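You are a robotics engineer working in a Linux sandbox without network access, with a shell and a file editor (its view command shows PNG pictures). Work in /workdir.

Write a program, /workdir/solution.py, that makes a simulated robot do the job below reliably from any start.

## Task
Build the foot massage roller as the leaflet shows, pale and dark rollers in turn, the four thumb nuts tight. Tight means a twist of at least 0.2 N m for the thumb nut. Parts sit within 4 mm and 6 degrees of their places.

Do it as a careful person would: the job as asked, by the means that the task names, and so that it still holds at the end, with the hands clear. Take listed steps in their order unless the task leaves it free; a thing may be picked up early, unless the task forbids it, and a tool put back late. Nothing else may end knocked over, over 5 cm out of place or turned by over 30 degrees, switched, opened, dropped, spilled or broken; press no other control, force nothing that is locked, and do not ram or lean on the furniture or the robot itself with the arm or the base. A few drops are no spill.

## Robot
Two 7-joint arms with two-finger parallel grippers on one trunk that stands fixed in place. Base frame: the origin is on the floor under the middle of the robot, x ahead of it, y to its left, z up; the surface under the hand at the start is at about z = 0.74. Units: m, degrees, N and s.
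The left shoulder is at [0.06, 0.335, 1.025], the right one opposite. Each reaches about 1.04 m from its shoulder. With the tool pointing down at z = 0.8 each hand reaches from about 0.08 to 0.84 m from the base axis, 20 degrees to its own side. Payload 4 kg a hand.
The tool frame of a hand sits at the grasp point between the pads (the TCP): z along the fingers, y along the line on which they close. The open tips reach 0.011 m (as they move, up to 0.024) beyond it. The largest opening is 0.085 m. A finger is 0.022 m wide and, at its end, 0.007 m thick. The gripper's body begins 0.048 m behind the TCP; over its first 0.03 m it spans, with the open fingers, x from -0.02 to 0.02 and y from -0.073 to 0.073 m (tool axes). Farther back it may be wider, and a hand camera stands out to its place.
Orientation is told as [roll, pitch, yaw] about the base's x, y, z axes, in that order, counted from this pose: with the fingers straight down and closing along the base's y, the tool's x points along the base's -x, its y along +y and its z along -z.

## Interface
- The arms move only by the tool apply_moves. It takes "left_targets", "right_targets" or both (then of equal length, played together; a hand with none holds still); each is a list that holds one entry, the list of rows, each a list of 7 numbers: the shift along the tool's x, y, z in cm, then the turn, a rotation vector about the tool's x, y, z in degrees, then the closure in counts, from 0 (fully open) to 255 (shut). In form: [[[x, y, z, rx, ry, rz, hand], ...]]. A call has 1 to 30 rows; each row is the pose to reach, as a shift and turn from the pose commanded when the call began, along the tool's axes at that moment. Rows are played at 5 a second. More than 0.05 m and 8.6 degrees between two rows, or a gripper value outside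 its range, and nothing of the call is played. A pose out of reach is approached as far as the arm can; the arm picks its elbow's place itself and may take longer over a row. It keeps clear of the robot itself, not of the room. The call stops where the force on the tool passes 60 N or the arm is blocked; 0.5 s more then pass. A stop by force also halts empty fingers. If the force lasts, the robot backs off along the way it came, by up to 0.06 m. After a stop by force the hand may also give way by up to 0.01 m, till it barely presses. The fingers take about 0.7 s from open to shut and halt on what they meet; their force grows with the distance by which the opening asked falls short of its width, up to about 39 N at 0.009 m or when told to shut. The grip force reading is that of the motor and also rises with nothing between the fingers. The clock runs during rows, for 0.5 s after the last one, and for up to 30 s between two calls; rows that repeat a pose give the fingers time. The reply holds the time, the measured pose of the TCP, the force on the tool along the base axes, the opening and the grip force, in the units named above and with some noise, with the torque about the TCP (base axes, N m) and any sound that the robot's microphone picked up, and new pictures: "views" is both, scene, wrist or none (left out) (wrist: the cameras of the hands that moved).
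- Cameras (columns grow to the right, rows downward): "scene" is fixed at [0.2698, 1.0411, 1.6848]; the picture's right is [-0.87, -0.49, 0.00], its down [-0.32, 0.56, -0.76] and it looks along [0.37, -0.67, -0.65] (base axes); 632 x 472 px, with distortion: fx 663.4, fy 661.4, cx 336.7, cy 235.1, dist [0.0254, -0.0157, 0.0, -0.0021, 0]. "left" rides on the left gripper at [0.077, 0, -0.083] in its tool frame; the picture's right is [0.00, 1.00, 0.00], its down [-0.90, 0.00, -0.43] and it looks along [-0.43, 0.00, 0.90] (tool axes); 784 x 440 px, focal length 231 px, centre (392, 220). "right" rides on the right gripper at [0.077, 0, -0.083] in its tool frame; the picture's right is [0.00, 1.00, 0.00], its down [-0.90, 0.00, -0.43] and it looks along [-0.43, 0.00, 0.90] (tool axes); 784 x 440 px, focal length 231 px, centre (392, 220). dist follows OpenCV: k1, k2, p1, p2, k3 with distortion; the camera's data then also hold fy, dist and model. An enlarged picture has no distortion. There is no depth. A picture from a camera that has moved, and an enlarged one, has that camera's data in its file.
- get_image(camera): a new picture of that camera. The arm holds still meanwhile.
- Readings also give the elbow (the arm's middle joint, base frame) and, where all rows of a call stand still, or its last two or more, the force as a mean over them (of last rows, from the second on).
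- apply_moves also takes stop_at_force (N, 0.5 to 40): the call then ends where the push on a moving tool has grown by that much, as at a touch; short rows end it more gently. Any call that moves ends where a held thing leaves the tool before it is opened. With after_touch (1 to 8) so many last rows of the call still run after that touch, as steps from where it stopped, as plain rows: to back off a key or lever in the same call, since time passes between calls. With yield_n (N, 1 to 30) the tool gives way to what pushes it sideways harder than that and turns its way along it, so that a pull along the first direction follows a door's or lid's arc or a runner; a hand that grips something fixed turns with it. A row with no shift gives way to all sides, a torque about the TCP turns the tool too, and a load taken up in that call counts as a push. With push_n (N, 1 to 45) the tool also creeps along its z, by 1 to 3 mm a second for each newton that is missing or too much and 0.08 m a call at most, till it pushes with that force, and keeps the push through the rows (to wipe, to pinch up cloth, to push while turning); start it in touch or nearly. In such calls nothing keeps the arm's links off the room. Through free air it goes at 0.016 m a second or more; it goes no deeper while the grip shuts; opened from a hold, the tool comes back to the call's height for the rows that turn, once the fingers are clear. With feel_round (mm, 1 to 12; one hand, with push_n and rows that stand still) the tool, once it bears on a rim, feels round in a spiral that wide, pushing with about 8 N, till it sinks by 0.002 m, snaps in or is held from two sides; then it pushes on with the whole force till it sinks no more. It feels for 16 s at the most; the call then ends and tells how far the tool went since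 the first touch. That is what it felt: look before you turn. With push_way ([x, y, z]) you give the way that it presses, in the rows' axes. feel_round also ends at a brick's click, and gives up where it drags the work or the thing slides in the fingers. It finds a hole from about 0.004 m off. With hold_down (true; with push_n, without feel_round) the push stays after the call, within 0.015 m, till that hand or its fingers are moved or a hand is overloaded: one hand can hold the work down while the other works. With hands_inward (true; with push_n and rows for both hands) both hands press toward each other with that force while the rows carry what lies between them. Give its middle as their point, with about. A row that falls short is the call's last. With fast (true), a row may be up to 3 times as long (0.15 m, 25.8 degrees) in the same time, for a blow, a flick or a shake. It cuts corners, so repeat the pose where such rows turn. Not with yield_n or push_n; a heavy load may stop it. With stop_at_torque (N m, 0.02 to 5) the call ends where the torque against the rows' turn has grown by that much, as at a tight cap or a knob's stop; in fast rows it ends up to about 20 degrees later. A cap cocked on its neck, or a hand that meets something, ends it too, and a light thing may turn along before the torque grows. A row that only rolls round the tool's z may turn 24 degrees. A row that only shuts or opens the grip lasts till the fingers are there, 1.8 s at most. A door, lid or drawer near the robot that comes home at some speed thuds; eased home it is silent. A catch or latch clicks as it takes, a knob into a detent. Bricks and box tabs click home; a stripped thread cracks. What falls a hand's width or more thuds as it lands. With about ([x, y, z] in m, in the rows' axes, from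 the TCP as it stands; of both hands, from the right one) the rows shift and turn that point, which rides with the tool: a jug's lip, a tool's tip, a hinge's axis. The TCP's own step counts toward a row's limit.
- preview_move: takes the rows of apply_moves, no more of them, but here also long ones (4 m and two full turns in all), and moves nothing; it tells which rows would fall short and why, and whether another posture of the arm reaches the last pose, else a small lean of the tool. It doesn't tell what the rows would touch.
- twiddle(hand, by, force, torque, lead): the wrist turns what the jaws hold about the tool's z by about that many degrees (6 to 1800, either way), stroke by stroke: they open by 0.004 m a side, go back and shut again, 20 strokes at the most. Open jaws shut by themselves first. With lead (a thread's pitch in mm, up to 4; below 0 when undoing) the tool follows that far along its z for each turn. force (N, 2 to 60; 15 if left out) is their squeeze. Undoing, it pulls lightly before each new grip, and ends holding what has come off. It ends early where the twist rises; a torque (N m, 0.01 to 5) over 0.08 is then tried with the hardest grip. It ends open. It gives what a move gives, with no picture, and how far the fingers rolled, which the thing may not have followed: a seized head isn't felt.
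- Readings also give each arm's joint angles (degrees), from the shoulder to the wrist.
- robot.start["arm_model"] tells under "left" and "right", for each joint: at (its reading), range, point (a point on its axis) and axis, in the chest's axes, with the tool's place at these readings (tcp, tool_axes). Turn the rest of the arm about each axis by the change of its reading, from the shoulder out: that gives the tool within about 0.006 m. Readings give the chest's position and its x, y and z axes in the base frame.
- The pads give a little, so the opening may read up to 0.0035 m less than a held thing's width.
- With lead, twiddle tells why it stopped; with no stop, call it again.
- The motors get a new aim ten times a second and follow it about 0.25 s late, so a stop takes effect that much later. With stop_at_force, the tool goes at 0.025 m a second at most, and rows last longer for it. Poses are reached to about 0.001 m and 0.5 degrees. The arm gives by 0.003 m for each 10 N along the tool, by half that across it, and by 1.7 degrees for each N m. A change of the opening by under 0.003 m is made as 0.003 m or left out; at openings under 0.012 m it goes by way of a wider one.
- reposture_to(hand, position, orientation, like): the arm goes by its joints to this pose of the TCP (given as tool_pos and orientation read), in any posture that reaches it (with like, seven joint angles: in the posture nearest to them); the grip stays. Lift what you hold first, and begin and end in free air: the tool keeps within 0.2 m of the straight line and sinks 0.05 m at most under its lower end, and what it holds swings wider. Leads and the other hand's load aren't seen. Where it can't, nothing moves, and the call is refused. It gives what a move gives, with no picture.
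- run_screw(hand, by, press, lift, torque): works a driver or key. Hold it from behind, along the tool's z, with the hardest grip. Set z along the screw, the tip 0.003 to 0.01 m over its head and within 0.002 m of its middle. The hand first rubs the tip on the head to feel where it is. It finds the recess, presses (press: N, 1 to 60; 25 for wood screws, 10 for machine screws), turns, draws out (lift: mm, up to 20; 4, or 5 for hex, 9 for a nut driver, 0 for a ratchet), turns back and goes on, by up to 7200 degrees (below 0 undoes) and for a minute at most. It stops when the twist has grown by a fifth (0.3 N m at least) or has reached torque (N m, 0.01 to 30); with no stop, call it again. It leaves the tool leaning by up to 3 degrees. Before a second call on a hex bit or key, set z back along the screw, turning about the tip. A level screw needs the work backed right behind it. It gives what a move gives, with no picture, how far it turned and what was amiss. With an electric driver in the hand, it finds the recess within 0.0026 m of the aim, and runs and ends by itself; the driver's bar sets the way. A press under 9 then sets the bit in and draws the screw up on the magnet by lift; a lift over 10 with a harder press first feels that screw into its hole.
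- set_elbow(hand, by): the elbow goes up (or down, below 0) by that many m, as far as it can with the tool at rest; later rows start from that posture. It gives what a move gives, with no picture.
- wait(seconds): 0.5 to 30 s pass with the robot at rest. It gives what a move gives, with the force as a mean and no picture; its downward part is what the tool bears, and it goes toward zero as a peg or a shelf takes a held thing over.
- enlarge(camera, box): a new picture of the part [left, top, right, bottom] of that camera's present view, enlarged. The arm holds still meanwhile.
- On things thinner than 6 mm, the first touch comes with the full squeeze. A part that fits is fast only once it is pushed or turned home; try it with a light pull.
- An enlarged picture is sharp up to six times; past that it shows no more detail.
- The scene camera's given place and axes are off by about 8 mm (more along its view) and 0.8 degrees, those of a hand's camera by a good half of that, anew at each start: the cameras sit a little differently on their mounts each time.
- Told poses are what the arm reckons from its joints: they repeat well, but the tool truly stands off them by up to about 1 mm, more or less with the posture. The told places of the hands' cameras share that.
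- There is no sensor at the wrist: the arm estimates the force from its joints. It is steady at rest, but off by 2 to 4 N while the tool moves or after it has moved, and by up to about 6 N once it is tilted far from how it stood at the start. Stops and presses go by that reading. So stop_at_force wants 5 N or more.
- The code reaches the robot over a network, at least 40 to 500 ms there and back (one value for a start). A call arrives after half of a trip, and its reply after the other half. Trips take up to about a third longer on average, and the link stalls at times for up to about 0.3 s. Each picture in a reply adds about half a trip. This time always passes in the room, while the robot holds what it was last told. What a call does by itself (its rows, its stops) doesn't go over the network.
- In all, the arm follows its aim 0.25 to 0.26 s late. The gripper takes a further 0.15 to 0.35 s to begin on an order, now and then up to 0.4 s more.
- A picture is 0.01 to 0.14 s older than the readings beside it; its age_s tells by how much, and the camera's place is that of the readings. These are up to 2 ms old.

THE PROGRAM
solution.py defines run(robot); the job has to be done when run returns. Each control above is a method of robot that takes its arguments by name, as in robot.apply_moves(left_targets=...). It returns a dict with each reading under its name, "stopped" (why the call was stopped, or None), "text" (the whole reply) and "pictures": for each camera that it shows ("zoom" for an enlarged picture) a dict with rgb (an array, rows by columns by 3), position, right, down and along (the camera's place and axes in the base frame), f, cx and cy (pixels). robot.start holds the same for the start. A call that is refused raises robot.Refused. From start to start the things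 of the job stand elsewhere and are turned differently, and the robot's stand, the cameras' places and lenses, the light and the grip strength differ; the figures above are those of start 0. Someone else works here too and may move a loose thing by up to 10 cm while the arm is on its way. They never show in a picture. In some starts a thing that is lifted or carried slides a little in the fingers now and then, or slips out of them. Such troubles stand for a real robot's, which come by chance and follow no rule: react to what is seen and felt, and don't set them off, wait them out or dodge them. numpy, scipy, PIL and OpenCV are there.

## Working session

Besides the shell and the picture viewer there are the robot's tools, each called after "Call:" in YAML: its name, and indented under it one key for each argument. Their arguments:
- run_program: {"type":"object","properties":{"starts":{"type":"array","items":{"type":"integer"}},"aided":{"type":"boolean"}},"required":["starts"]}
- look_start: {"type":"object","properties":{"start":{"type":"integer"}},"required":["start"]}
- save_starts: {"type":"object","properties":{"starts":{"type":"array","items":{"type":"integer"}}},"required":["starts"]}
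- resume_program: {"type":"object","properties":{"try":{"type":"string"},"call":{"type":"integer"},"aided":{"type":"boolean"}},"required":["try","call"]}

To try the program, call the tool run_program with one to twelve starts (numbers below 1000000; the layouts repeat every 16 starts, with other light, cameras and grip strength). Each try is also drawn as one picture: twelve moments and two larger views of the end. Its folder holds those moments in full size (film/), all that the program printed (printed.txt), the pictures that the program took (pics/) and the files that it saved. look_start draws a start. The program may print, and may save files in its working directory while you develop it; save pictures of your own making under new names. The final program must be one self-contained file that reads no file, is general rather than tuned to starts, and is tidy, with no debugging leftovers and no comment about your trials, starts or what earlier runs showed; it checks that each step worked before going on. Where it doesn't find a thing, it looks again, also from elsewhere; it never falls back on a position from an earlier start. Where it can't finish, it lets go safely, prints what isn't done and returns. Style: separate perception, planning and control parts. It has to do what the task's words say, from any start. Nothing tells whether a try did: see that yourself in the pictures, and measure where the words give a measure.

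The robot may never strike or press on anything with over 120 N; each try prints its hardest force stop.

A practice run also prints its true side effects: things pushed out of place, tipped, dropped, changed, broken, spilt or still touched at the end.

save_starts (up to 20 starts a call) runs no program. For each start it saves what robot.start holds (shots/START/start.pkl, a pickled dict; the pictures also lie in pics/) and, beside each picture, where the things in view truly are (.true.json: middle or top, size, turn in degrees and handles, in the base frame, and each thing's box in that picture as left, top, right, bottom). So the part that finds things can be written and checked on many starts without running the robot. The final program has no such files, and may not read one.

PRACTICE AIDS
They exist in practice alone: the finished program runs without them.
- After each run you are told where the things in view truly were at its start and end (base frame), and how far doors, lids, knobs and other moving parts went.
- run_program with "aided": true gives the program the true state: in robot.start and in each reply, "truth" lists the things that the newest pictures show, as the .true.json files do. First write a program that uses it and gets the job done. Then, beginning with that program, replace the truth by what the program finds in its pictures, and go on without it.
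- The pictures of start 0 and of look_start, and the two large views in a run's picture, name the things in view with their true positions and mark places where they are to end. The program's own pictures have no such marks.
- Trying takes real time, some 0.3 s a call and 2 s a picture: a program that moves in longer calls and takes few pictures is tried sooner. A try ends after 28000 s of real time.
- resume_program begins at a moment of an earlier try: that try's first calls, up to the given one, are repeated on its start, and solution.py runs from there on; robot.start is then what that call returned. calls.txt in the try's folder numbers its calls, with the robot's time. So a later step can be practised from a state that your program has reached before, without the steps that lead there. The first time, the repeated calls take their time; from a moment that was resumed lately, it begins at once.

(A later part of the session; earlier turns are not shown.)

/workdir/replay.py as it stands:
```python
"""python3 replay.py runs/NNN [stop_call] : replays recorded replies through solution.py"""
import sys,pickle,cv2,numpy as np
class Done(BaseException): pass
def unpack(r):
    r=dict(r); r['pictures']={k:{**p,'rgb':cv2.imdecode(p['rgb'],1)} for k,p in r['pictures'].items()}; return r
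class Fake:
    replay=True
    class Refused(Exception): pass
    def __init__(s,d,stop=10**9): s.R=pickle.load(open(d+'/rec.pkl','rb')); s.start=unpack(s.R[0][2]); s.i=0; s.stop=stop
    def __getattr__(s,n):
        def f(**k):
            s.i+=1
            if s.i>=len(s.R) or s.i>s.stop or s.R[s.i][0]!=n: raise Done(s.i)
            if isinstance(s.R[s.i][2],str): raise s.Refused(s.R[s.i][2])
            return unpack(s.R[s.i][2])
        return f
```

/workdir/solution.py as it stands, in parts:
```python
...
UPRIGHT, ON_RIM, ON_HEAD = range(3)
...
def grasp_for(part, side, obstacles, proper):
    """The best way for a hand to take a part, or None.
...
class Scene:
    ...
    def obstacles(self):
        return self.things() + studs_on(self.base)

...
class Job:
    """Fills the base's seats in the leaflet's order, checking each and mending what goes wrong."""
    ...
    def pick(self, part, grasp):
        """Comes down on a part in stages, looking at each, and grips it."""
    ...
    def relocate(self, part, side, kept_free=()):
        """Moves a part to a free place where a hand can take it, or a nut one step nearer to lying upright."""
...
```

```bash
cd /workdir && cat src/e_job.py; cat src/z_dev.py; cat build.sh tmp/resume.py tmp/ed.py
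```

```text
# --------------------------------------------------------------------------------------
# The job
# --------------------------------------------------------------------------------------

IN_HAND = np.array([0.001, 0.0005, 0.005, 1e-5, 0.05, 0.005])
ATTEMPTS = 7
TIGHT, NUT_TORQUE, NUT_PITCH, NUT_SINK = 0.2, 0.35, 1.0, 0.0033


class Job:
    """Fills the base's seats in the leaflet's order, checking each and mending what goes wrong."""

    def __init__(self, robot):
        self.robot, self.scene, self.calibrated = robot, Scene(), False
        self.arms = {side: Arm(robot, side) for side in (LEFT, RIGHT)}

    def arm(self, side):
        """The arm of that side, with the other one out of its way."""
        self.arms[-side].go_home()
        return self.arms[side]

    def still_to_do(self):
        return [seat for seat in SEATS if seat not in self.scene.filled]

    # Finding the parts

    def sweep(self, number):
        views = []
        for side in self.arms:
            arm = self.arm(side)
            arm.opening = WIDE
            seen = [arm.look_from(pose) for pose in survey_poses(side, number)]
            if arm.camera.table is None:
                arm.camera.table = table_colour(seen)
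            views += seen
        return views

    def calibrate(self, views):
        """Finds the base, and from views of it the error of both cameras."""
        scene = self.scene
        for guess in candidates("base", views, scene.MIDDLE, scene.EXTENT)[:1]:
            for side in (RIGHT, LEFT):
                arm = self.arm(side)
                own = [view for view in views if view.camera is arm.camera]
                own += [arm.look_from(pose) for pose in calibration_poses(side, guess)]
                fit([guess], own, search=0.016, calibrate=True)
                arm.camera.margin = 0.002
                fit([guess], own, search=0.004, calibrate=True)
                if support(guess, own) < 0.6:
                    arm.camera.error = np.zeros(6)
                    return False
            return True
        return False

    def survey(self):
        """Looks for all parts, sweeping the table from up to three lines of sight."""
        scene, all_views = self.scene, []
        for number in range(3):
            views = self.sweep(number)
            self.calibrated = self.calibrated or self.calibrate(views)
            if not self.calibrated:
                continue
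            scene.find_base(views, scene.MIDDLE, scene.EXTENT)
            scene.review(views, [] if all_views else list(scene.loose))
            scene.take_stock(views, scene.MIDDLE, scene.EXTENT)
            all_views += views
            if scene.base and not scene.missing():
                break
        if not scene.base:
            raise Setback("the base is not to be found")
        scene.map_ground(all_views)

    def look_around(self, place):
        """Checks the parts near a place, and looks for the missing ones there."""
        scene, radius = self.scene, np.array([0.2, 0.2])
        arm = self.arm(LEFT if place[1] > 0 else RIGHT)
        arm.opening = WIDE
        views = [arm.look_from(viewpoint(np.clip(place[0] + dx, 0.56, 0.78), place[1] + dy * arm.side, 0.29, 180 * arm.side))
                 for dx, dy in ((0.0, -0.09), (-0.07, 0.0), (0.03, 0.0), (0.0, 0.09))]
        if scene.base.distance(place) < 0.08:
            scene.find_base(views, scene.base.centre[:2], radius)
        scene.review(views, [part for part in scene.loose if part.distance(place) < 0.12])
        scene.take_stock(views, place[:2], radius)

    def recover(self, setback):
        """Empties the hands and brings what is known of the table up to date."""
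        for arm in self.arms.values():
            self.empty_hand(arm)
        if setback.place is not None:
            self.look_around(setback.place)
        if setback.place is None or self.scene.missing():
            self.survey()

    def empty_hand(self, arm):
        if arm.held:
            arm.move(arm.pose.at_height(max(arm.pose.point[2], TRAVEL)))
            self.put_down(arm, self.scene.free_spot(arm.load, arm.side))
        elif arm.opening == SHUT:
            arm.set_fingers(arm.gap + 0.010)
        if arm.pose.point[2] < TRAVEL - 0.003:
            arm.move(arm.pose.at_height(TRAVEL))

    # Taking and moving loose parts

    def confirm(self, arm, part, search=0.006):
        """Makes sure from the arm's last picture that a part lies where it was, and refines its place."""
        view, others = arm.view(), self.scene.things()
        if in_sight(part, view, others) and not track(part, [view], others, search=search):
            raise Setback(f"the {part.kind} part is not where it was", part.centre)
        if part.kind == "nut" and part.foot < TABLE + 0.005 and in_sight(part, view, others):
            before = replace(part)
            tell_posture(part, [view], others)
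            if part.posture != before.posture or (not part.round and part.axes[:, 0] @ before.axes[:, 0] < 0.7):
                raise Setback("the nut lies otherwise than it seemed", part.centre)

    def pick(self, part, grasp):
        """Comes down on a part in stages, looking at each, and grips it."""
        arm = self.arm(grasp.side)
        arm.opening = grasp.opening(part.kind)
        arm.travel(grasp.pose(part).at_height(max(TRAVEL, part.top + 0.05)), look=True)
        self.confirm(arm, part)
        arm.move(grasp.pose(part).shifted((2 * part.half[2] + 0.006) * UP), look=True, shift=0.02)
        self.confirm(arm, part)
        if arm.descend(grasp.pose(part), 12, look=True):
            raise Setback(f"the fingers met something at the {part.kind} part", part.centre)
        self.confirm(arm, part, 0.003)
        arm.settle(grasp.pose(part))
        arm.set_fingers(SHUT, look=True)
        if abs(arm.gap - GRIPS[part.kind].width) > 0.003:
            raise Setback(f"the fingers did not shut on the {part.kind} part", part.centre)
        forward = ahead(arm.pose.yaw)
        if part.round:
            part.axes = spin(arm.pose.yaw + 180)
        elif part.kind != "nut" and part.axes[:, 0] @ forward < 0:
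            part.axes = part.axes @ spin(180)
        track(part, [arm.view()], self.scene.things(), search=0.002)
        self.scene.loose.remove(part)
        arm.load = part

    def check_load(self, arm):
        """Sees from the arm's last picture how the held part has slid."""
        load, view = arm.load, arm.view()
        if track(load, [view], (), IN_HAND, 0.005) and picture_shift(arm.load, load, view) > 1.5:
            arm.load = load

    def carry(self, arm, target, yaw, foot):
        """Lifts the held part, and brings it over a target with its foot at some height or more."""
        end = arm.pose_to_put(target, yaw, foot - target.foot)
        height = max(end.point[2], self.scene.carrying_height(arm.pose, end, arm.held))
        arm.move(arm.pose.at_height(max(height, arm.pose.point[2])), shift=0.02)
        arm.move(end.at_height(height), look=True)

    def put_down(self, arm, spot, turned=False):
        """Lays the held part on a spot; a nut may be turned towards upright by a quarter as well."""
        if spot is None:
            raise Setback("there is no free place on the table")
        yaw = 180 * arm.side
        if spot.posture != UPRIGHT:
            yaw = arm.side * (90 if arm.held.axes[0, 0] > 0 else 230)
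        elif spot.kind == "nut" and (grasp := grasp_for(spot, arm.side, self.scene.obstacles(), arm.pose.pitch < 10)):
            yaw = grasp.yaw
        self.carry(arm, spot, yaw, TABLE)
        self.check_load(arm)
        if spot.kind == "nut":
            spot = lying("nut", *spot.centre[:2], arm.load.yaw, posture=spot.posture - turned)
        if turned:
            arm.move(arm.pose_to_put(spot, yaw, 0.015))
        arm.descend(arm.pose_to_put(spot, yaw, -0.001), 9)
        arm.let_go(0.010)
        self.scene.loose.append(spot)

    def relocate(self, part, side, kept_free=()):
        """Moves a part to a free place where a hand can take it, or a nut one step nearer to lying upright."""
        scene = self.scene
        for proper, mover in product((True, False), (side, -side)):
            grasp = grasp_for(part, mover, scene.obstacles(), proper)
            spot = grasp and scene.free_spot(part, side if part.posture == UPRIGHT else mover, kept_free)
            if spot and replace(grasp, yaw=180 * mover).pose(spot).within_reach(mover):
                self.pick(part, grasp)
                return self.put_down(self.arms[mover], spot, turned=proper and part.posture != UPRIGHT)
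        raise Setback(f"the {part.kind} part cannot be taken where it lies")

    def fetch(self, seat):
        """Takes a part for a seat: the nearest that lies well, else one that is moved first."""
        scene = self.scene
        goal = seat.part_on(scene.base).centre
        for _ in range(6):
            parts = sorted((part for part in scene.loose if part.kind == seat.kind),
                           key=lambda part: np.linalg.norm(part.centre - goal) - 10 * (part.foot > TABLE + 0.012))
            if not parts:
                break
            for part in parts:
                level = part.posture == UPRIGHT and (part.tilt < 4 or part.kind != "nut")
                if level and (grasp := grasp_for(part, seat.side, scene.obstacles(), True)):
                    return self.pick(part, grasp)
            self.relocate(parts[0], seat.side)
        raise Setback(f"no {seat.kind} part is at hand")

    # Bringing the base within reach

    def draw_base(self, goal):
        """Pinches the two near studs and slides the base to a goal."""
        base, arms = self.scene.base, list(self.arms.values())
        for height in (TRAVEL, STUD_TIP + 0.032):
            for arm in arms:
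                arm.opening = 0.04
                arm.move(drawing_pose(base, arm.side).at_height(height), look=True)
                self.confirm(arm, base)
        for arm in arms:
            if arm.descend(drawing_pose(base, arm.side), 12):
                raise Setback("the fingers met something at a stud", base.centre)
        for arm in arms:
            arm.opening = SHUT
        move_together(arms, [[arm.pose] * 5 for arm in arms])
        if not all(0.003 < arm.gap < 0.009 for arm in arms):
            raise Setback("the fingers did not shut on the studs", base.centre)
        path = base_path(base, goal, 20)
        move_together(arms, [[drawing_pose(step, arm.side) for step in path] for arm in arms])
        self.scene.base = goal
        for arm in arms:
            arm.opening = 0.03
        move_together(arms, [[arm.pose] * 3 for arm in arms])
        for arm in arms:
            arm.move(arm.pose.at_height(TRAVEL + 0.02), look=True)
        self.confirm(arms[-1], goal)

    def bring_base_near(self):
        scene = self.scene
        if seats_within_reach(scene.base):
            return
        goal = scene.base_goal()
        while nut := scene.nut_in_the_way(goal):
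            self.relocate(nut, LEFT if nut.centre[1] > goal.centre[1] else RIGHT, base_path(scene.base, goal))
        for arm in self.arms.values():
            arm.travel(arm.pose.at_height(max(arm.pose.point[2], TRAVEL)))
            arm.go_home()
        self.draw_base(goal)

    # Filling the seats

    def seated(self, seat, views):
        """The part that the views show in a seat, if it sits well there; else None."""
        part = seat.part_on(self.scene.base)
        others = [thing for thing in self.scene.things() if thing.kind != part.kind or not thing.overlaps(part)]
        return part if track(part, views, others, SEATED, 0.004) and seat.has_seated(part, self.scene.base) else None

    def inspect(self, arm, seat):
        """Views over a seat with the empty hand, from which the base's place is refined."""
        base, outward = self.scene.base, np.sign([seat.x, seat.y, 1.0])
        if seat.kind in BEAMS:
            shifts = [[-0.12, 0.02 * outward[1], 0.0], [-0.08, -0.09 * outward[1], 0.0], [0.0, 0.02 * outward[1], -0.01]]
        elif seat.kind in ROLLERS:
            shifts = [[0.0, -0.11, 0.02], [0.0, 0.0, 0.0]]
        else:
            shifts = [[0.09 * outward[0], -0.03, 0.0], [0.0, 0.0, -0.01]]
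        pose = seat.hand_pose(base).at_height(TRAVEL + 0.01)
        arm.opening = 0.06
        views = [arm.look_from(pose.shifted(base.axes @ shift)) for shift in shifts]
        if not track(base, views, self.scene.things() + [seat.part_on(base)]):
            raise Setback("the base is not where it was", base.centre)
        return views

    def aim(self, arm, seat):
        """Where a seat's part has to go, as the arm that will set it sees it."""
        scene = self.scene
        views = self.inspect(arm, seat)
        target = seat.part_on(scene.base)
        if seat.kind in ROLLERS:
            bars = [self.seated(bar, views) for bar in SEATS if bar.kind == "bar"]
            if all(bars):
                middle = (bars[0].centre + bars[1].centre) / 2
                target.centre = target.centre + (middle - scene.base.centre) * [1, 1, 0]
        return target

    def base_stays(self, arm):
        """Makes sure from the arm's last picture that the base has not moved since it was aimed at."""
        base = replace(self.scene.base)
        others = self.scene.things()[1:] + [arm.load]
        view = arm.view()
        if in_sight(base, view, others) and not (
                track(base, [view], others, RESTING, 0.003) and np.linalg.norm(base.centre - self.scene.base.centre) < 0.002):
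            raise Setback("the base has moved", base.centre)

    def set_beam(self, arm, target, yaw):
        """Threads a bar or rail onto two studs and takes it down to its seat."""
        self.carry(arm, target, yaw, STUD_TIP + 0.02)
        self.base_stays(arm)
        self.check_load(arm)
        over = STUD_TIP + 0.005 - target.foot
        arm.move(arm.pose_to_put(target, yaw, over), look=True, shift=0.01)
        self.check_load(arm)
        arm.settle(arm.pose_to_put(target, yaw, over))
        arm.descend(arm.pose_to_put(target, yaw, -0.003), 9)
        for radius in (0.001, 0.0015, 0.002, 0.003):
            height = arm.load.centre[2] - target.centre[2]
            if height < 0.002 or (height < 0.006 and radius > 0.0015):
                break
            arm.work_in(arm.pose_to_put(target, yaw, height), 6, radius, 0.5)
        if arm.load.centre[2] > target.centre[2] + 0.012:
            raise Setback(f"the {target.kind} does not go down on the studs", target.centre)
        arm.let_go(0.008)

    def set_roller(self, arm, target, yaw):
        """Lowers a roller between the bars until its axle lies in the notches."""
        self.carry(arm, target, yaw, STUD_TIP + 0.01)
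        self.base_stays(arm)
        self.check_load(arm)
        arm.move(arm.pose_to_put(target, yaw, 0.026), shift=0.01)
        arm.settle(arm.pose_to_put(target, yaw, 0.026))
        arm.descend(arm.pose_to_put(target, yaw, -0.003), 7)
        for radius in (0.002, 0.003):
            if arm.load.centre[2] < target.centre[2] + 0.008:
                break
            arm.work_in(arm.pose, 5, radius, 0.0)
        if arm.load.centre[2] > target.centre[2] + 0.012:
            raise Setback("the roller does not go down into its notches", target.centre)
        arm.let_go(0.010)

    def set_nut(self, arm, target, yaw):
        """Puts a nut on its stud's tip, so that it sinks onto the thread."""
        self.carry(arm, target, yaw, STUD_TIP + 0.025)
        self.base_stays(arm)
        self.check_load(arm)
        if arm.load.tilt > 4 or arm.held.centre[2] > 0.0235 or np.hypot(*arm.held.centre[:2]) > 0.0015:
            raise Setback("the nut has slid in the fingers", target.centre)
        on_tip = STUD_TIP - target.foot
        arm.move(arm.pose_to_put(target, yaw, on_tip + 0.004), shift=0.01)
        arm.settle(arm.pose_to_put(target, yaw, on_tip + 0.004))
        arm.descend(arm.pose_to_put(target, yaw, on_tip - NUT_SINK - 0.003), 6, look=True)
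        self.check_load(arm)
        if arm.load.foot > STUD_TIP - 0.002:
            arm.play([arm.pose] * 2, True, push_n=6, feel_round=3)
            self.check_load(arm)
        if arm.load.foot > STUD_TIP - 0.002:
            raise Setback("the nut does not find its stud", target.centre)

    def bring(self, arm, seat):
        """Fetches a part and sets it into a seat. A nut is left in the fingers."""
        target = self.aim(arm, seat)
        self.fetch(seat)
        set_part = self.set_beam if seat.kind in BEAMS else self.set_roller if seat.kind in ROLLERS else self.set_nut
        set_part(arm, target, seat.hand_yaw(self.scene.base))
        self.scene.loose.append(target)
        return target

    def tighten(self, arm, seat):
        """Runs a nut down its stud until it bears a twist that counts as tight."""
        if not arm.held:
            self.inspect(arm, seat)
        pose = seat.hand_pose(self.scene.base).shifted(0.0015 * UP)
        if not arm.held:
            arm.opening = 0.04
            arm.move(pose.at_height(TRAVEL - 0.01))
            if arm.descend(pose, 12):
                raise Setback("the fingers met something at the nut", pose.point)
        for _ in range(7):
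            arm.run_down(1080, NUT_TORQUE, NUT_PITCH)
            arm.move(replace(pose, point=arm.pose.point).at_height(pose.point[2]))
            if arm.wring() > TIGHT:
                return
        raise Setback(f"the {seat.name} does not come tight", pose.point)

    def fill(self, seat):
        """Brings a part unless the seat has taken one already, twists a nut tight, and checks the outcome."""
        scene, arm = self.scene, self.arm(seat.side)
        part = scene.part_in(seat)
        seen_seated = part and seat.has_seated(part, scene.base)
        part = part or self.bring(arm, seat)
        if seat.kind == "nut":
            self.tighten(arm, seat)
        if not seen_seated and not self.seated(seat, self.inspect(arm, seat)):
            raise Setback(f"the {seat.name} does not sit in its place", part.centre)
        scene.loose.remove(part)
        scene.filled.append(seat)

    def build(self):
        for arm in self.arms.values():
            arm.get_ready()
        self.survey()
        setback, failures = None, 0
        while self.still_to_do() and failures < ATTEMPTS:
            try:
                if setback:
                    self.recover(setback)
                self.bring_base_near()
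                self.fill(self.still_to_do()[0])
                setback, failures = None, 0
            except Setback as trouble:
                setback, failures = trouble, failures + 1
                print(f"{self.still_to_do()[0].name}: {trouble}")

    def retire(self):
        for arm in self.arms.values():
            for step in (self.empty_hand, Arm.go_home):
                with suppress(Setback, self.robot.Refused):
                    step(arm)


def run(robot):
    job = Job(robot)
    try:
        job.build()
    except (Setback, robot.Refused) as trouble:
        print(f"Stopped: {trouble}")
    job.retire()
    left_over = [seat.name for seat in job.still_to_do()]
    print(f"Not done: {', '.join(left_over)}." if left_over else "The foot massage roller is built.")


# ---- development logging (not part of the final program)
import pickle, time, traceback, sys
np.set_printoptions(precision=1, suppress=True, linewidth=170)
NAME={'roller base':'base','notched bar':'bar','top rail':'rail','ribbed roller':'pale','studded roller':'dark','thumb nut':'nut'}
LOG=[]; REC=[]; NOW={'clock':0,'truth':[], 'n':0}
def dlog(*a):
    LOG.append(f"#{NOW['n']} t{NOW['clock']:.0f} "+' '.join(str(x) for x in a))
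def pack(r):
    r=dict(r); r['pictures']={k:{**p,'rgb':cv2.imencode('.png',p['rgb'])[1]} for k,p in (r.get('pictures') or {}).items()}; return r
class Spy:
    def __init__(s,robot): s.r=robot; s.start=robot.start; s.Refused=robot.Refused; s.live=type(robot).__name__!='Fake'; REC.append(('start',{},pack(robot.start)))
    def __getattr__(s,name):
        def call(**k):
            try: r=getattr(s.r,name)(**k)
            except s.Refused as e: REC.append((name,k,str(e))); dlog('REFUSED',name,e); raise
            NOW['n']+=1; NOW['clock']=r.get('clock',NOW['clock'])
            if r.get('pictures') and 'truth' in r: NOW['truth']=r['truth']
            if s.live: REC.append((name,k,pack(r)))
            o={a:b for a,b in k.items() if 'targets' not in a and a not in('views','push_way')}
            if (o and name!='reposture_to') or r.get('stopped'):
                h='left' if ('left_targets' in k or k.get('hand')=='left') else 'right'
                extra=[l for l in r['text'].split('\n') if any(w in l for w in('rolled','strokes','sound','felt','since the first'))]
                dlog('   ',name[:7],o,'z',r[h+'_tool_pos'][2],'F',r[h+'_wrist_force'],'gap',r[h+'_finger_gap'],(r.get('stopped') or '')[:60],*extra)
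            return r
        return call
def true_of(p):
    T=[t for t in NOW['truth'] if NAME.get(t['name'])==p.kind]
    if not T: return ''
    t=min(T,key=lambda t:np.linalg.norm(t['centre']-p.centre)); d=(p.centre-t['centre'])*1000
    if p.kind=='base': d[2]=0
    return f"err{d} dyaw {0 if p.kind=='nut' else wrap(p.yaw-t['yaw']+(90 if p.kind in ROLLERS else 0),180):.1f} truetilt {t['tilt']}"
_track=track
def track(part,views,others,doubt=LYING,search=0.006):
    was=replace(part); ok=_track(part,views,others,doubt,search); who=sys._getframe(1).f_code.co_name
    if who=='confirm': who=sys._getframe(2).f_code.co_name
    oth=[o for o in others if o is not part]; q=part
    if not ok: q=replace(part); fit([q],views,oth,doubt,search)
    if ok or who!='discover': dlog(' ',who,part.kind,'ok' if ok else 'FAIL',(q.centre*1000),f'tilt {q.tilt:.1f} sup {support(q,views,oth):.2f} moved',was.to_local(q.centre)*1000,f'px {picture_shift(was,q,views[0]):.1f}',true_of(q))
    return ok
def _wrap(cls,name,after=None):
    f=getattr(cls,name)
    def g(self,*a,**k):
        if not after: dlog(name,*[getattr(x,'name',None) or (f'{x.kind}{x.centre*1000} {x.yaw:.0f}' if isinstance(x,Part) else x if isinstance(x,(Grasp,Setback)) else '') for x in a])
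        r=f(self,*a,**k)
        if after: dlog('  ',name,after(self,r,*a))
        return r
    setattr(cls,name,g)
for n in ('fill','pick','put_down','recover','draw_base','survey'): _wrap(Job,n)
_wrap(Arm,'settle',lambda s,r,p,*a:f'{(s.pose.point-p.point)*1000} {s.pose.yaw-p.yaw:.2f}')
_wrap(Job,'set_nut',lambda s,r,arm,t,y:f'held {arm.held.centre*1000} foot {arm.load.foot:.4f}')
_wring=Arm.wring
def wring(s):
    n=len(REC); r=_wring(s); dlog('   wring',f'{r:.2f}',[x[2][s.name+'_torque'][2] for x in REC[n:]],'grip',max([x[2][s.name+'_gripper_force'] for x in REC[n:]],default=0)); return r
Arm.wring=wring
_tell=tell_posture
def tell_posture(nut,views,others):
    was=nut.posture; _tell(nut,views,others)
    if was or nut.posture: dlog('   posture',was,'->',nut.posture,nut.centre*1000,f'{nut.yaw:.0f}',true_of(nut))
_run=run
def run(robot):
    t=time.process_time()
    try: _run(Spy(robot))
    except BaseException: traceback.print_exc(file=sys.stdout)
    print(f"clock {NOW['clock']:.0f} calls {NOW['n']} cpu {time.process_time()-t:.0f}")
    if type(robot).__name__!='Fake':
        open('log.txt','w').write('\n'.join(LOG)+'\n'); pickle.dump(REC,open('rec.pkl','wb'))
#!/bin/bash
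cd /workdir; cat src/a_kit.py src/b_see.py src/c_plan.py src/d_control.py src/e_job.py > solution.py
[ "$1" = dev ] && cat src/z_dev.py >> solution.py
python3 -c "import ast;ast.parse(open('solution.py').read())"; python3 -m pyflakes solution.py 2>/dev/null; wc -l solution.py
"""resume.py run call : appends to solution.py the job's state at that call (a 'fill' or 'recover' line of log.txt)"""
import sys,base64,zlib; sys.path.insert(0,'/workdir')
from replay import *
import os
run,N=sys.argv[1],int(sys.argv[2]); f=f'/workdir/{run}/snap{N}.txt'
if not os.path.exists(f):
    G={'__name__':'sol'}; exec(open(f'/workdir/{run}/solution.py').read(),G); snap={}
    def hook(name):
        f0=getattr(G['Job'],name)
        def g(self,*a):
            if G['NOW']['n']==N and not snap:
                s=self.scene; P=lambda p:p and dict(vars(p))
                snap.update(base=P(s.base),filled=[x.name for x in s.filled],loose=[P(p) for p in s.loose],cradles=[P(p) for p in s.cradles],room=s.room,
                  arms={k:dict(camera=dict(vars(v.camera)),place=v.camera_place,opening=v.opening,held=P(v.held)) for k,v in self.arms.items()},setback=(str(a[0]),a[0].place) if name=='recover' else None)
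                raise Done()
            return f0(self,*a)
        setattr(G['Job'],name,g)
    hook('fill'); hook('recover')
    import io,contextlib
    with contextlib.redirect_stdout(io.StringIO()): G['run'](Fake(f'/workdir/{run}',N))
    assert snap; open(f,'w').write(base64.b64encode(zlib.compress(pickle.dumps(snap))).decode())
open('/workdir/solution.py','a').write(f'''
import base64,zlib
SNAP=pickle.loads(zlib.decompress(base64.b64decode("{open(f).read()}")))
def _arm_init(self,robot,side):
    a=SNAP['arms'][side]; self.robot,self.side,self.name=robot,side,"left" if side==LEFT else "right"
    self.camera=Camera(); vars(self.camera).update(a['camera']); self.held=a['held'] and Part(**a['held']); self.opening=a['opening']; self.camera_place=a['place']; self.read(robot.start)
Arm.__init__=_arm_init; Arm.get_ready=lambda s:None
_survey=Job.survey
def _first(self,*a,**k):
    Job.survey=_survey; self.calibrated=True; s=self.scene; s.base=SNAP['base'] and Part(**SNAP['base']); s.filled=[x for x in SEATS if x.name in SNAP['filled']]
    s.loose=[Part(**p) for p in SNAP['loose']]; s.cradles=[Part(**p) for p in SNAP['cradles']]; s.room=SNAP['room']
    if SNAP['setback']: self.recover(Setback(*SNAP['setback']))
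Job.survey=_first
''')
def sub(f,a,b,n=1):
    f='/workdir/src/'+{'a':'a_kit','b':'b_see','c':'c_plan','d':'d_control','e':'e_job','z':'z_dev'}[f]+'.py'
    s=open(f).read(); assert s.count(a)>=1,(f,a); open(f,'w').write(s.replace(a,b) if n==0 else s.replace(a,b,n))
def cut(f,a,b,new):
    f='/workdir/src/'+{'a':'a_kit','b':'b_see','c':'c_plan','d':'d_control','e':'e_job','z':'z_dev'}[f]+'.py'
    s=open(f).read(); i=s.index(a); j=s.index(b,i+1) if b else len(s); open(f,'w').write(s[:i]+new+s[j:])
```

```bash
cd /workdir; grep -n "fill\|recover" runs/017_start167/log.txt | tail -8; grep -n "fill\|recover" runs/017_start162/log.txt | tail -8
```

```text
283:#343 t1172 fill far left nut
288:#350 t1245 fill near left nut
297:#361 t1266 recover the nut part slipped out
302:#367 t1277 fill near left nut
317:#381 t1326 recover the fingers have lost the nut
320:#386 t1335 fill near left nut
331:#406 t1885 recover the near left nut does not come tight
334:#412 t1899 fill near left nut
238:#289 t617 fill near rail
254:#311 t658 fill far left nut
264:#319 t674 recover the nut part slipped out
274:#334 t705 fill far left nut
278:#338 t718 recover the nut part is not where it was
282:#342 t725 fill far left nut
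287:#346 t738 recover the nut part is not where it was
291:#351 t746 fill far left nut
```

```bash
cd /workdir && cat > tmp/force_turn.py <<'EOF'

# test: turn the tumbled nut first, take it, put it back, and stop
class Finished(BaseException): pass
def fetch(self, seat):
    scene=self.scene
    if not hasattr(self,'home_nuts'): self.home_nuts=[p.centre.copy() for p in scene.loose if p.kind=='nut' and p.posture==UPRIGHT]
    for _ in range(6):
        parts=[p for p in scene.loose if p.kind=='nut' and all(np.linalg.norm(p.centre-c)>0.005 for c in self.home_nuts)]
        part=parts[0]
        if part.posture==UPRIGHT and (grasp:=grasp_for(part,seat.side,scene.obstacles(),True)):
            self.pick(part,grasp); raise Finished()
        self.relocate(part,seat.side)
    raise Finished()
Job.fetch=fetch
EOF
./build.sh dev && python3 tmp/resume.py runs/017_start167 361 && cat tmp/force_turn.py >> solution.py
```

```text
1594 solution.py
```

Call:
resume_program:
  try: "017_start167"
  call: 361
  aided: true

```text
start 167: the program ran to its end; ended at 1348 s after 42 calls; force stops 0; side effects: fr nut1 is still touched; picture: runs/019_start167/film.png
truly, at the start (base frame, m): roller base middle [0.797, 0.047, 0.775], turned -110.0 degrees; notched bar middle [0.756, 0.253, 0.755], turned -5.0 degrees; top rail middle [0.741, 0.394, 0.746], turned 1.0 degrees; notched bar middle [0.715, 0.317, 0.755], turned 0.0 degrees; top rail middle [0.81, 0.465, 0.746], turned -3.0 degrees; ribbed roller middle [0.737, -0.185, 0.762], turned -98.0 degrees; studded roller middle [0.715, -0.333, 0.762], turned -98.0 degrees; ribbed roller middle [0.73, -0.234, 0.762], turned -98.0 degrees; studded roller middle [0.708, -0.383, 0.762], turned -98.0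 degrees; ribbed roller middle [0.722, -0.284, 0.762], turned -98.0 degrees; thumb nut middle [0.606, 0.134, 0.747], turned -168.0 degrees; thumb nut middle [0.566, 0.057, 0.747], turned -175.0 degrees; thumb nut middle [0.62, 0.084, 0.747], turned -157.0 degrees; thumb nut middle [0.63, -0.066, 0.747], turned 179.0 degrees
truly, at the end (base frame, m): roller base middle [0.661, 0.03, 0.775], turned -90.0 degrees; notched bar middle [0.72, 0.03, 0.773], turned -90.0 degrees; top rail middle [0.721, 0.029, 0.794], turned -90.0 degrees; notched bar middle [0.601, 0.029, 0.773], turned -90.0 degrees; top rail middle [0.6, 0.029, 0.794], turned -90.0 degrees; ribbed roller middle [0.66, 0.129, 0.782], turned -89.0 degrees; studded roller middle [0.66, 0.079, 0.782], turned -90.0 degrees; ribbed roller middle [0.66, 0.029, 0.782], turned -89.0 degrees; studded roller middle [0.661, -0.021, 0.782], turned -90.0 degrees; ribbed roller middle [0.66, -0.071, 0.782], turned -89.0 degrees; thumb nut middle [0.72, 0.158, 0.807], turned 72.0 degrees; thumb nut middle [0.57, 0.253, 0.747], turned 107.0 degrees; roller rest middle [0.722, -0.284, 0.746], turned -98.0 degrees
Traceback (most recent call last):
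  File "solution.py", line 1590, in run
    try: _run(Spy(robot))
         ~~~~^^^^^^^^^^^^
  File "solution.py", line 1521, in run
    job.build()
    ~~~~~~~~~^^
  File "solution.py", line 1505, in build
    self.fill(self.still_to_do()[0])
    ~~~~~~~~~^^^^^^^^^^^^^^^^^^^^^^^
  File "solution.py", line 1572, in g
    r=f(self,*a,**k)
  File "solution.py", line 1487, in fill
    part = part or self.bring(arm, seat)
                   ~~~~~~~~~~^^^^^^^^^^^
  File "solution.py", line 1459, in bring
    self.fetch(seat)
    ~~~~~~~~~~^^^^^^
  File "solution.py", line 1618, in fetch
    self.pick(part,grasp); raise Finished()
                           ^^^^^^^^^^^^^^^^
<run_path>.Finished
clock 1348 calls 42 cpu 5
```

```bash
cd /workdir && cat runs/019_start167/log.txt
```

```text
#0 t0 recover the nut part slipped out
#6 t1276   find_base base ok [660.   29.3 750. ] tilt 0.0 sup 1.00 moved [ 0.7 -0.7  0. ] px 1.0 err[-1.  -0.7  0. ] dyaw 0.0 truetilt 0
#6 t1276   review nut ok [550.5  10.2 747. ] tilt 0.0 sup 0.98 moved [ 0. -0. -0.] px 0.0 err[-0.5  0.2 -0. ] dyaw 0.0 truetilt 0
#6 t1276   review nut ok [549.7 -40.4 747. ] tilt 0.0 sup 0.97 moved [-0. -0. -0.] px 0.0 err[-0.3  0.6 -0. ] dyaw 0.0 truetilt 0
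#6 t1276    posture 0 -> 2 [533.2  99.  747. ] 0 err[ 0.2 -1.  -0. ] dyaw 0.0 truetilt 180
#6 t1276   discover nut ok [533.3  99.1 745.3] tilt 4.6 sup 0.72 moved [ 0.1  0.1 -1.7] px 0.4 err[ 0.3 -0.9 -1.7] dyaw 0.0 truetilt 180
#6 t1276   discover nut ok [533.2  99.  747. ] tilt 0.0 sup 0.72 moved [-0.1 -0.1 -0. ] px 0.2 err[ 0.2 -1.  -0. ] dyaw 0.0 truetilt 180
#6 t1276 fill near left nut
#8 t1284   inspect base ok [660.5  29.9 750. ] tilt 0.0 sup 1.00 moved [-0.6  0.5  0. ] px 7.1 err[-0.5 -0.1  0. ] dyaw 0.0 truetilt 0
#8 t1284 pick nut[533.2  99.  747. ] 0 Grasp(side=1, yaw=np.float64(45.0), pitch=-15.0, shift=0.0, spare=0.014)
#9 t1287   pick nut ok [533.1  99.  747. ] tilt 0.0 sup 0.72 moved [-0.1 -0.  -0. ] px 0.1 err[ 0.1 -1.  -0. ] dyaw 0.0 truetilt 180
#9 t1287    posture 2 -> 2 [533.1  99.  747. ] 0 err[ 0.1 -1.  -0. ] dyaw 0.0 truetilt 180
#10 t1289   pick nut ok [532.8  98.8 747. ] tilt 0.0 sup 0.84 moved [-0.3 -0.1 -0. ] px 0.4 err[-0.2 -1.2 -0. ] dyaw 0.0 truetilt 180
#10 t1289    posture 2 -> 2 [532.8  98.9 747. ] 0 err[-0.2 -1.1 -0. ] dyaw 0.0 truetilt 180
#11 t1291     apply_m {'stop_at_force': 12} z 0.7646 F [0.4, 0.5, 4.1] gap 0.0396 
#11 t1291   pick nut ok [532.9  98.9 747. ] tilt 0.0 sup 0.81 moved [ 0.1 -0.  -0. ] px 0.2 err[-0.1 -1.1 -0. ] dyaw 0.0 truetilt 180
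#11 t1291    posture 2 -> 2 [532.9  98.9 747. ] -0 err[-0.1 -1.1 -0. ] dyaw 0.0 truetilt 180
#14 t1295    settle [ 0.8 -0.8  1.9] -0.17
#15 t1297   pick nut ok [532.4  99.3 747. ] tilt 0.0 sup 0.87 moved [ 0.  -0.7 -0. ] px 1.5 err[-0.6 -0.7 -0. ] dyaw 0.0 truetilt 180
#15 t1297 put_down left nut[570. 250. 747.] 0
#17 t1301   check_load nut ok [569.8 250.1 785.8] tilt 0.2 sup 0.84 moved [-0.  -0.2 -2.2] px 3.8 err[-0.2  0.1 -0.2] dyaw 0.0 truetilt 179
#19 t1306     apply_m {'stop_at_force': 9} z 0.7591 F [0.7, -0.9, 2.5] gap 0.0252 
#20 t1308 pick nut[570. 250. 753.] -90 Grasp(side=1, yaw=np.float64(90.17378110771189), pitch=0.0, shift=0.0, spare=0.014)
#22 t1313   pick nut ok [570.  251.3 753. ] tilt 0.0 sup 0.82 moved [-1.3  0.  -0. ] px 1.4 err[ 0.   0.3 -0. ] dyaw 0.0 truetilt 90
#22 t1313    posture 1 -> 1 [570.  251.2 753. ] -93 err[ 0.   0.2 -0. ] dyaw 0.0 truetilt 90
#23 t1315   pick nut ok [570.2 250.9 753. ] tilt 0.0 sup 0.91 moved [ 0.3  0.2 -0. ] px 0.6 err[ 0.2 -0.1 -0. ] dyaw 0.0 truetilt 90
#23 t1315    posture 1 -> 1 [570.2 250.9 753. ] -93 err[ 0.2 -0.1 -0. ] dyaw 0.0 truetilt 90
#24 t1318     apply_m {'stop_at_force': 12} z 0.7671 F [1.2, 0.2, 0.3] gap 0.0404 
#24 t1318   pick nut ok [570.3 251.5 753. ] tilt 0.0 sup 0.84 moved [-0.6  0.  -0. ] px 1.2 err[ 0.3  0.5 -0. ] dyaw 0.0 truetilt 90
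#24 t1318    posture 1 -> 1 [570.3 251.5 753. ] -91 err[ 0.3  0.5 -0. ] dyaw 0.0 truetilt 90
#27 t1321    settle [ 0.7 -0.8 -0.5] 0.08
#28 t1323   pick nut ok [569.9 250.4 753. ] tilt 0.0 sup 0.59 moved [ 1.1 -0.3 -0. ] px 2.1 err[-0.1 -0.6 -0. ] dyaw 0.0 truetilt 90
#28 t1323 put_down left nut[570. 250. 753.] 0
#30 t1325   check_load nut ok [570.2 249.7 764.1] tilt 4.2 sup 0.79 moved [-0.9  0.2 -0.5] px 1.6 err[-0.8 -0.3  0.1] dyaw 0.0 truetilt 90
#32 t1330     apply_m {'stop_at_force': 9} z 0.76 F [0.5, -0.5, 3.0] gap 0.0252 stopped in row 5 (left hand): the force on the tool changed 
#33 t1331     apply_m {'stop_at_force': 9} z 0.7598 F [-0.8, -1.3, 9.3] gap 0.0252 
#34 t1333 pick nut[570. 250. 747.] -89 Grasp(side=1, yaw=np.float64(120.0), pitch=0.0, shift=0.0, spare=0.014)
#36 t1338   pick nut ok [570.1 252.7 747. ] tilt 0.0 sup 1.00 moved [-2.7  0.2  0. ] px 3.1 err[ 0.1 -0.3  0. ] dyaw 0.0 truetilt 0
#37 t1340   pick nut ok [569.7 252.7 747. ] tilt 0.0 sup 1.00 moved [-0.5  0.  -0. ] px 0.8 err[-0.3 -0.3 -0. ] dyaw 0.0 truetilt 0
#38 t1342     apply_m {'stop_at_force': 12} z 0.7669 F [0.9, -1.1, 0.4] gap 0.04 
#38 t1342   pick nut ok [569.8 252.7 747. ] tilt 0.0 sup 1.00 moved [ 0.1  0.  -0. ] px 0.3 err[-0.2 -0.3 -0. ] dyaw 0.0 truetilt 0
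#41 t1346    settle [0.7 0.5 0.6] 0.30
#42 t1348   pick nut ok [570.1 253.4 747. ] tilt 0.0 sup 0.97 moved [-0.5  0.5 -0. ] px 1.4 err[ 0.1  0.4 -0. ] dyaw 0.0 truetilt 1
```

```bash
cd /workdir && ./build.sh dev && python3 tmp/resume.py runs/017_start162 319 && cat tmp/force_turn.py >> solution.py
```

```text
1594 solution.py
```

Call:
resume_program:
  try: "017_start162"
  call: 319
  aided: true

```text
start 162: the program ran to its end; ended at 846 s after 76 calls; force stops 0; side effects: none; picture: runs/020_start162/film.png
truly, at the start (base frame, m): roller base middle [0.801, 0.067, 0.775], turned -93.0 degrees; notched bar middle [0.715, 0.252, 0.755], turned 3.0 degrees; top rail middle [0.783, 0.382, 0.746], turned -1.0 degrees; notched bar middle [0.709, 0.316, 0.755], turned -7.0 degrees; top rail middle [0.745, 0.483, 0.746], turned -1.0 degrees; ribbed roller middle [0.752, -0.159, 0.762], turned -89.0 degrees; studded roller middle [0.755, -0.309, 0.762], turned -89.0 degrees; ribbed roller middle [0.753, -0.209, 0.762], turned -89.0 degrees; studded roller middle [0.756, -0.359, 0.762], turned -89.0 degrees; ribbed roller middle [0.754, -0.259, 0.762], turned -89.0 degrees; thumb nut middle [0.668, 0.07, 0.747], turned -172.0 degrees; thumb nut middle [0.676, -0.025, 0.747], turned 175.0 degrees; thumb nut middle [0.616, 0.018, 0.747], turned 154.0 degrees; thumb nut middle [0.612, -0.054, 0.747], turned -148.0 degrees
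truly, at the end (base frame, m): roller base middle [0.65, 0.049, 0.775], turned -90.0 degrees; notched bar middle [0.711, 0.05, 0.773], turned -90.0 degrees; top rail middle [0.711, 0.049, 0.794], turned -90.0 degrees; notched bar middle [0.59, 0.049, 0.773], turned -90.0 degrees; top rail middle [0.59, 0.049, 0.794], turned -90.0 degrees; ribbed roller middle [0.649, 0.149, 0.782], turned -89.0 degrees; studded roller middle [0.65, 0.1, 0.782], turned -90.0 degrees; ribbed roller middle [0.65, 0.049, 0.782], turned -89.0 degrees; studded roller middle [0.651, 0.0, 0.782], turned -90.0 degrees; ribbed roller middle [0.65, -0.051, 0.782], turned -89.0 degrees; thumb nut middle [0.577, 0.273, 0.753], turned -40.0 degrees; thumb nut middle [0.671, -0.13, 0.747], turned -171.0 degrees; thumb nut middle [0.541, 0.019, 0.747], turned 154.0 degrees; thumb nut middle [0.54, -0.05, 0.747], turned -147.0 degrees; roller rest middle [0.754, -0.259, 0.746], turned -89.0 degrees
far left nut: the nut part is not where it was
far left nut: the nut part is not where it was
far left nut: the nut part is not where it was
far left nut: the nut part is not where it was
far left nut: the nut part is not where it was
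far left nut: the nut part is not where it was
far left nut: the nut part is not where it was
Not done: far left nut, near left nut, far right nut, near right nut.
clock 846 calls 76 cpu 16
```

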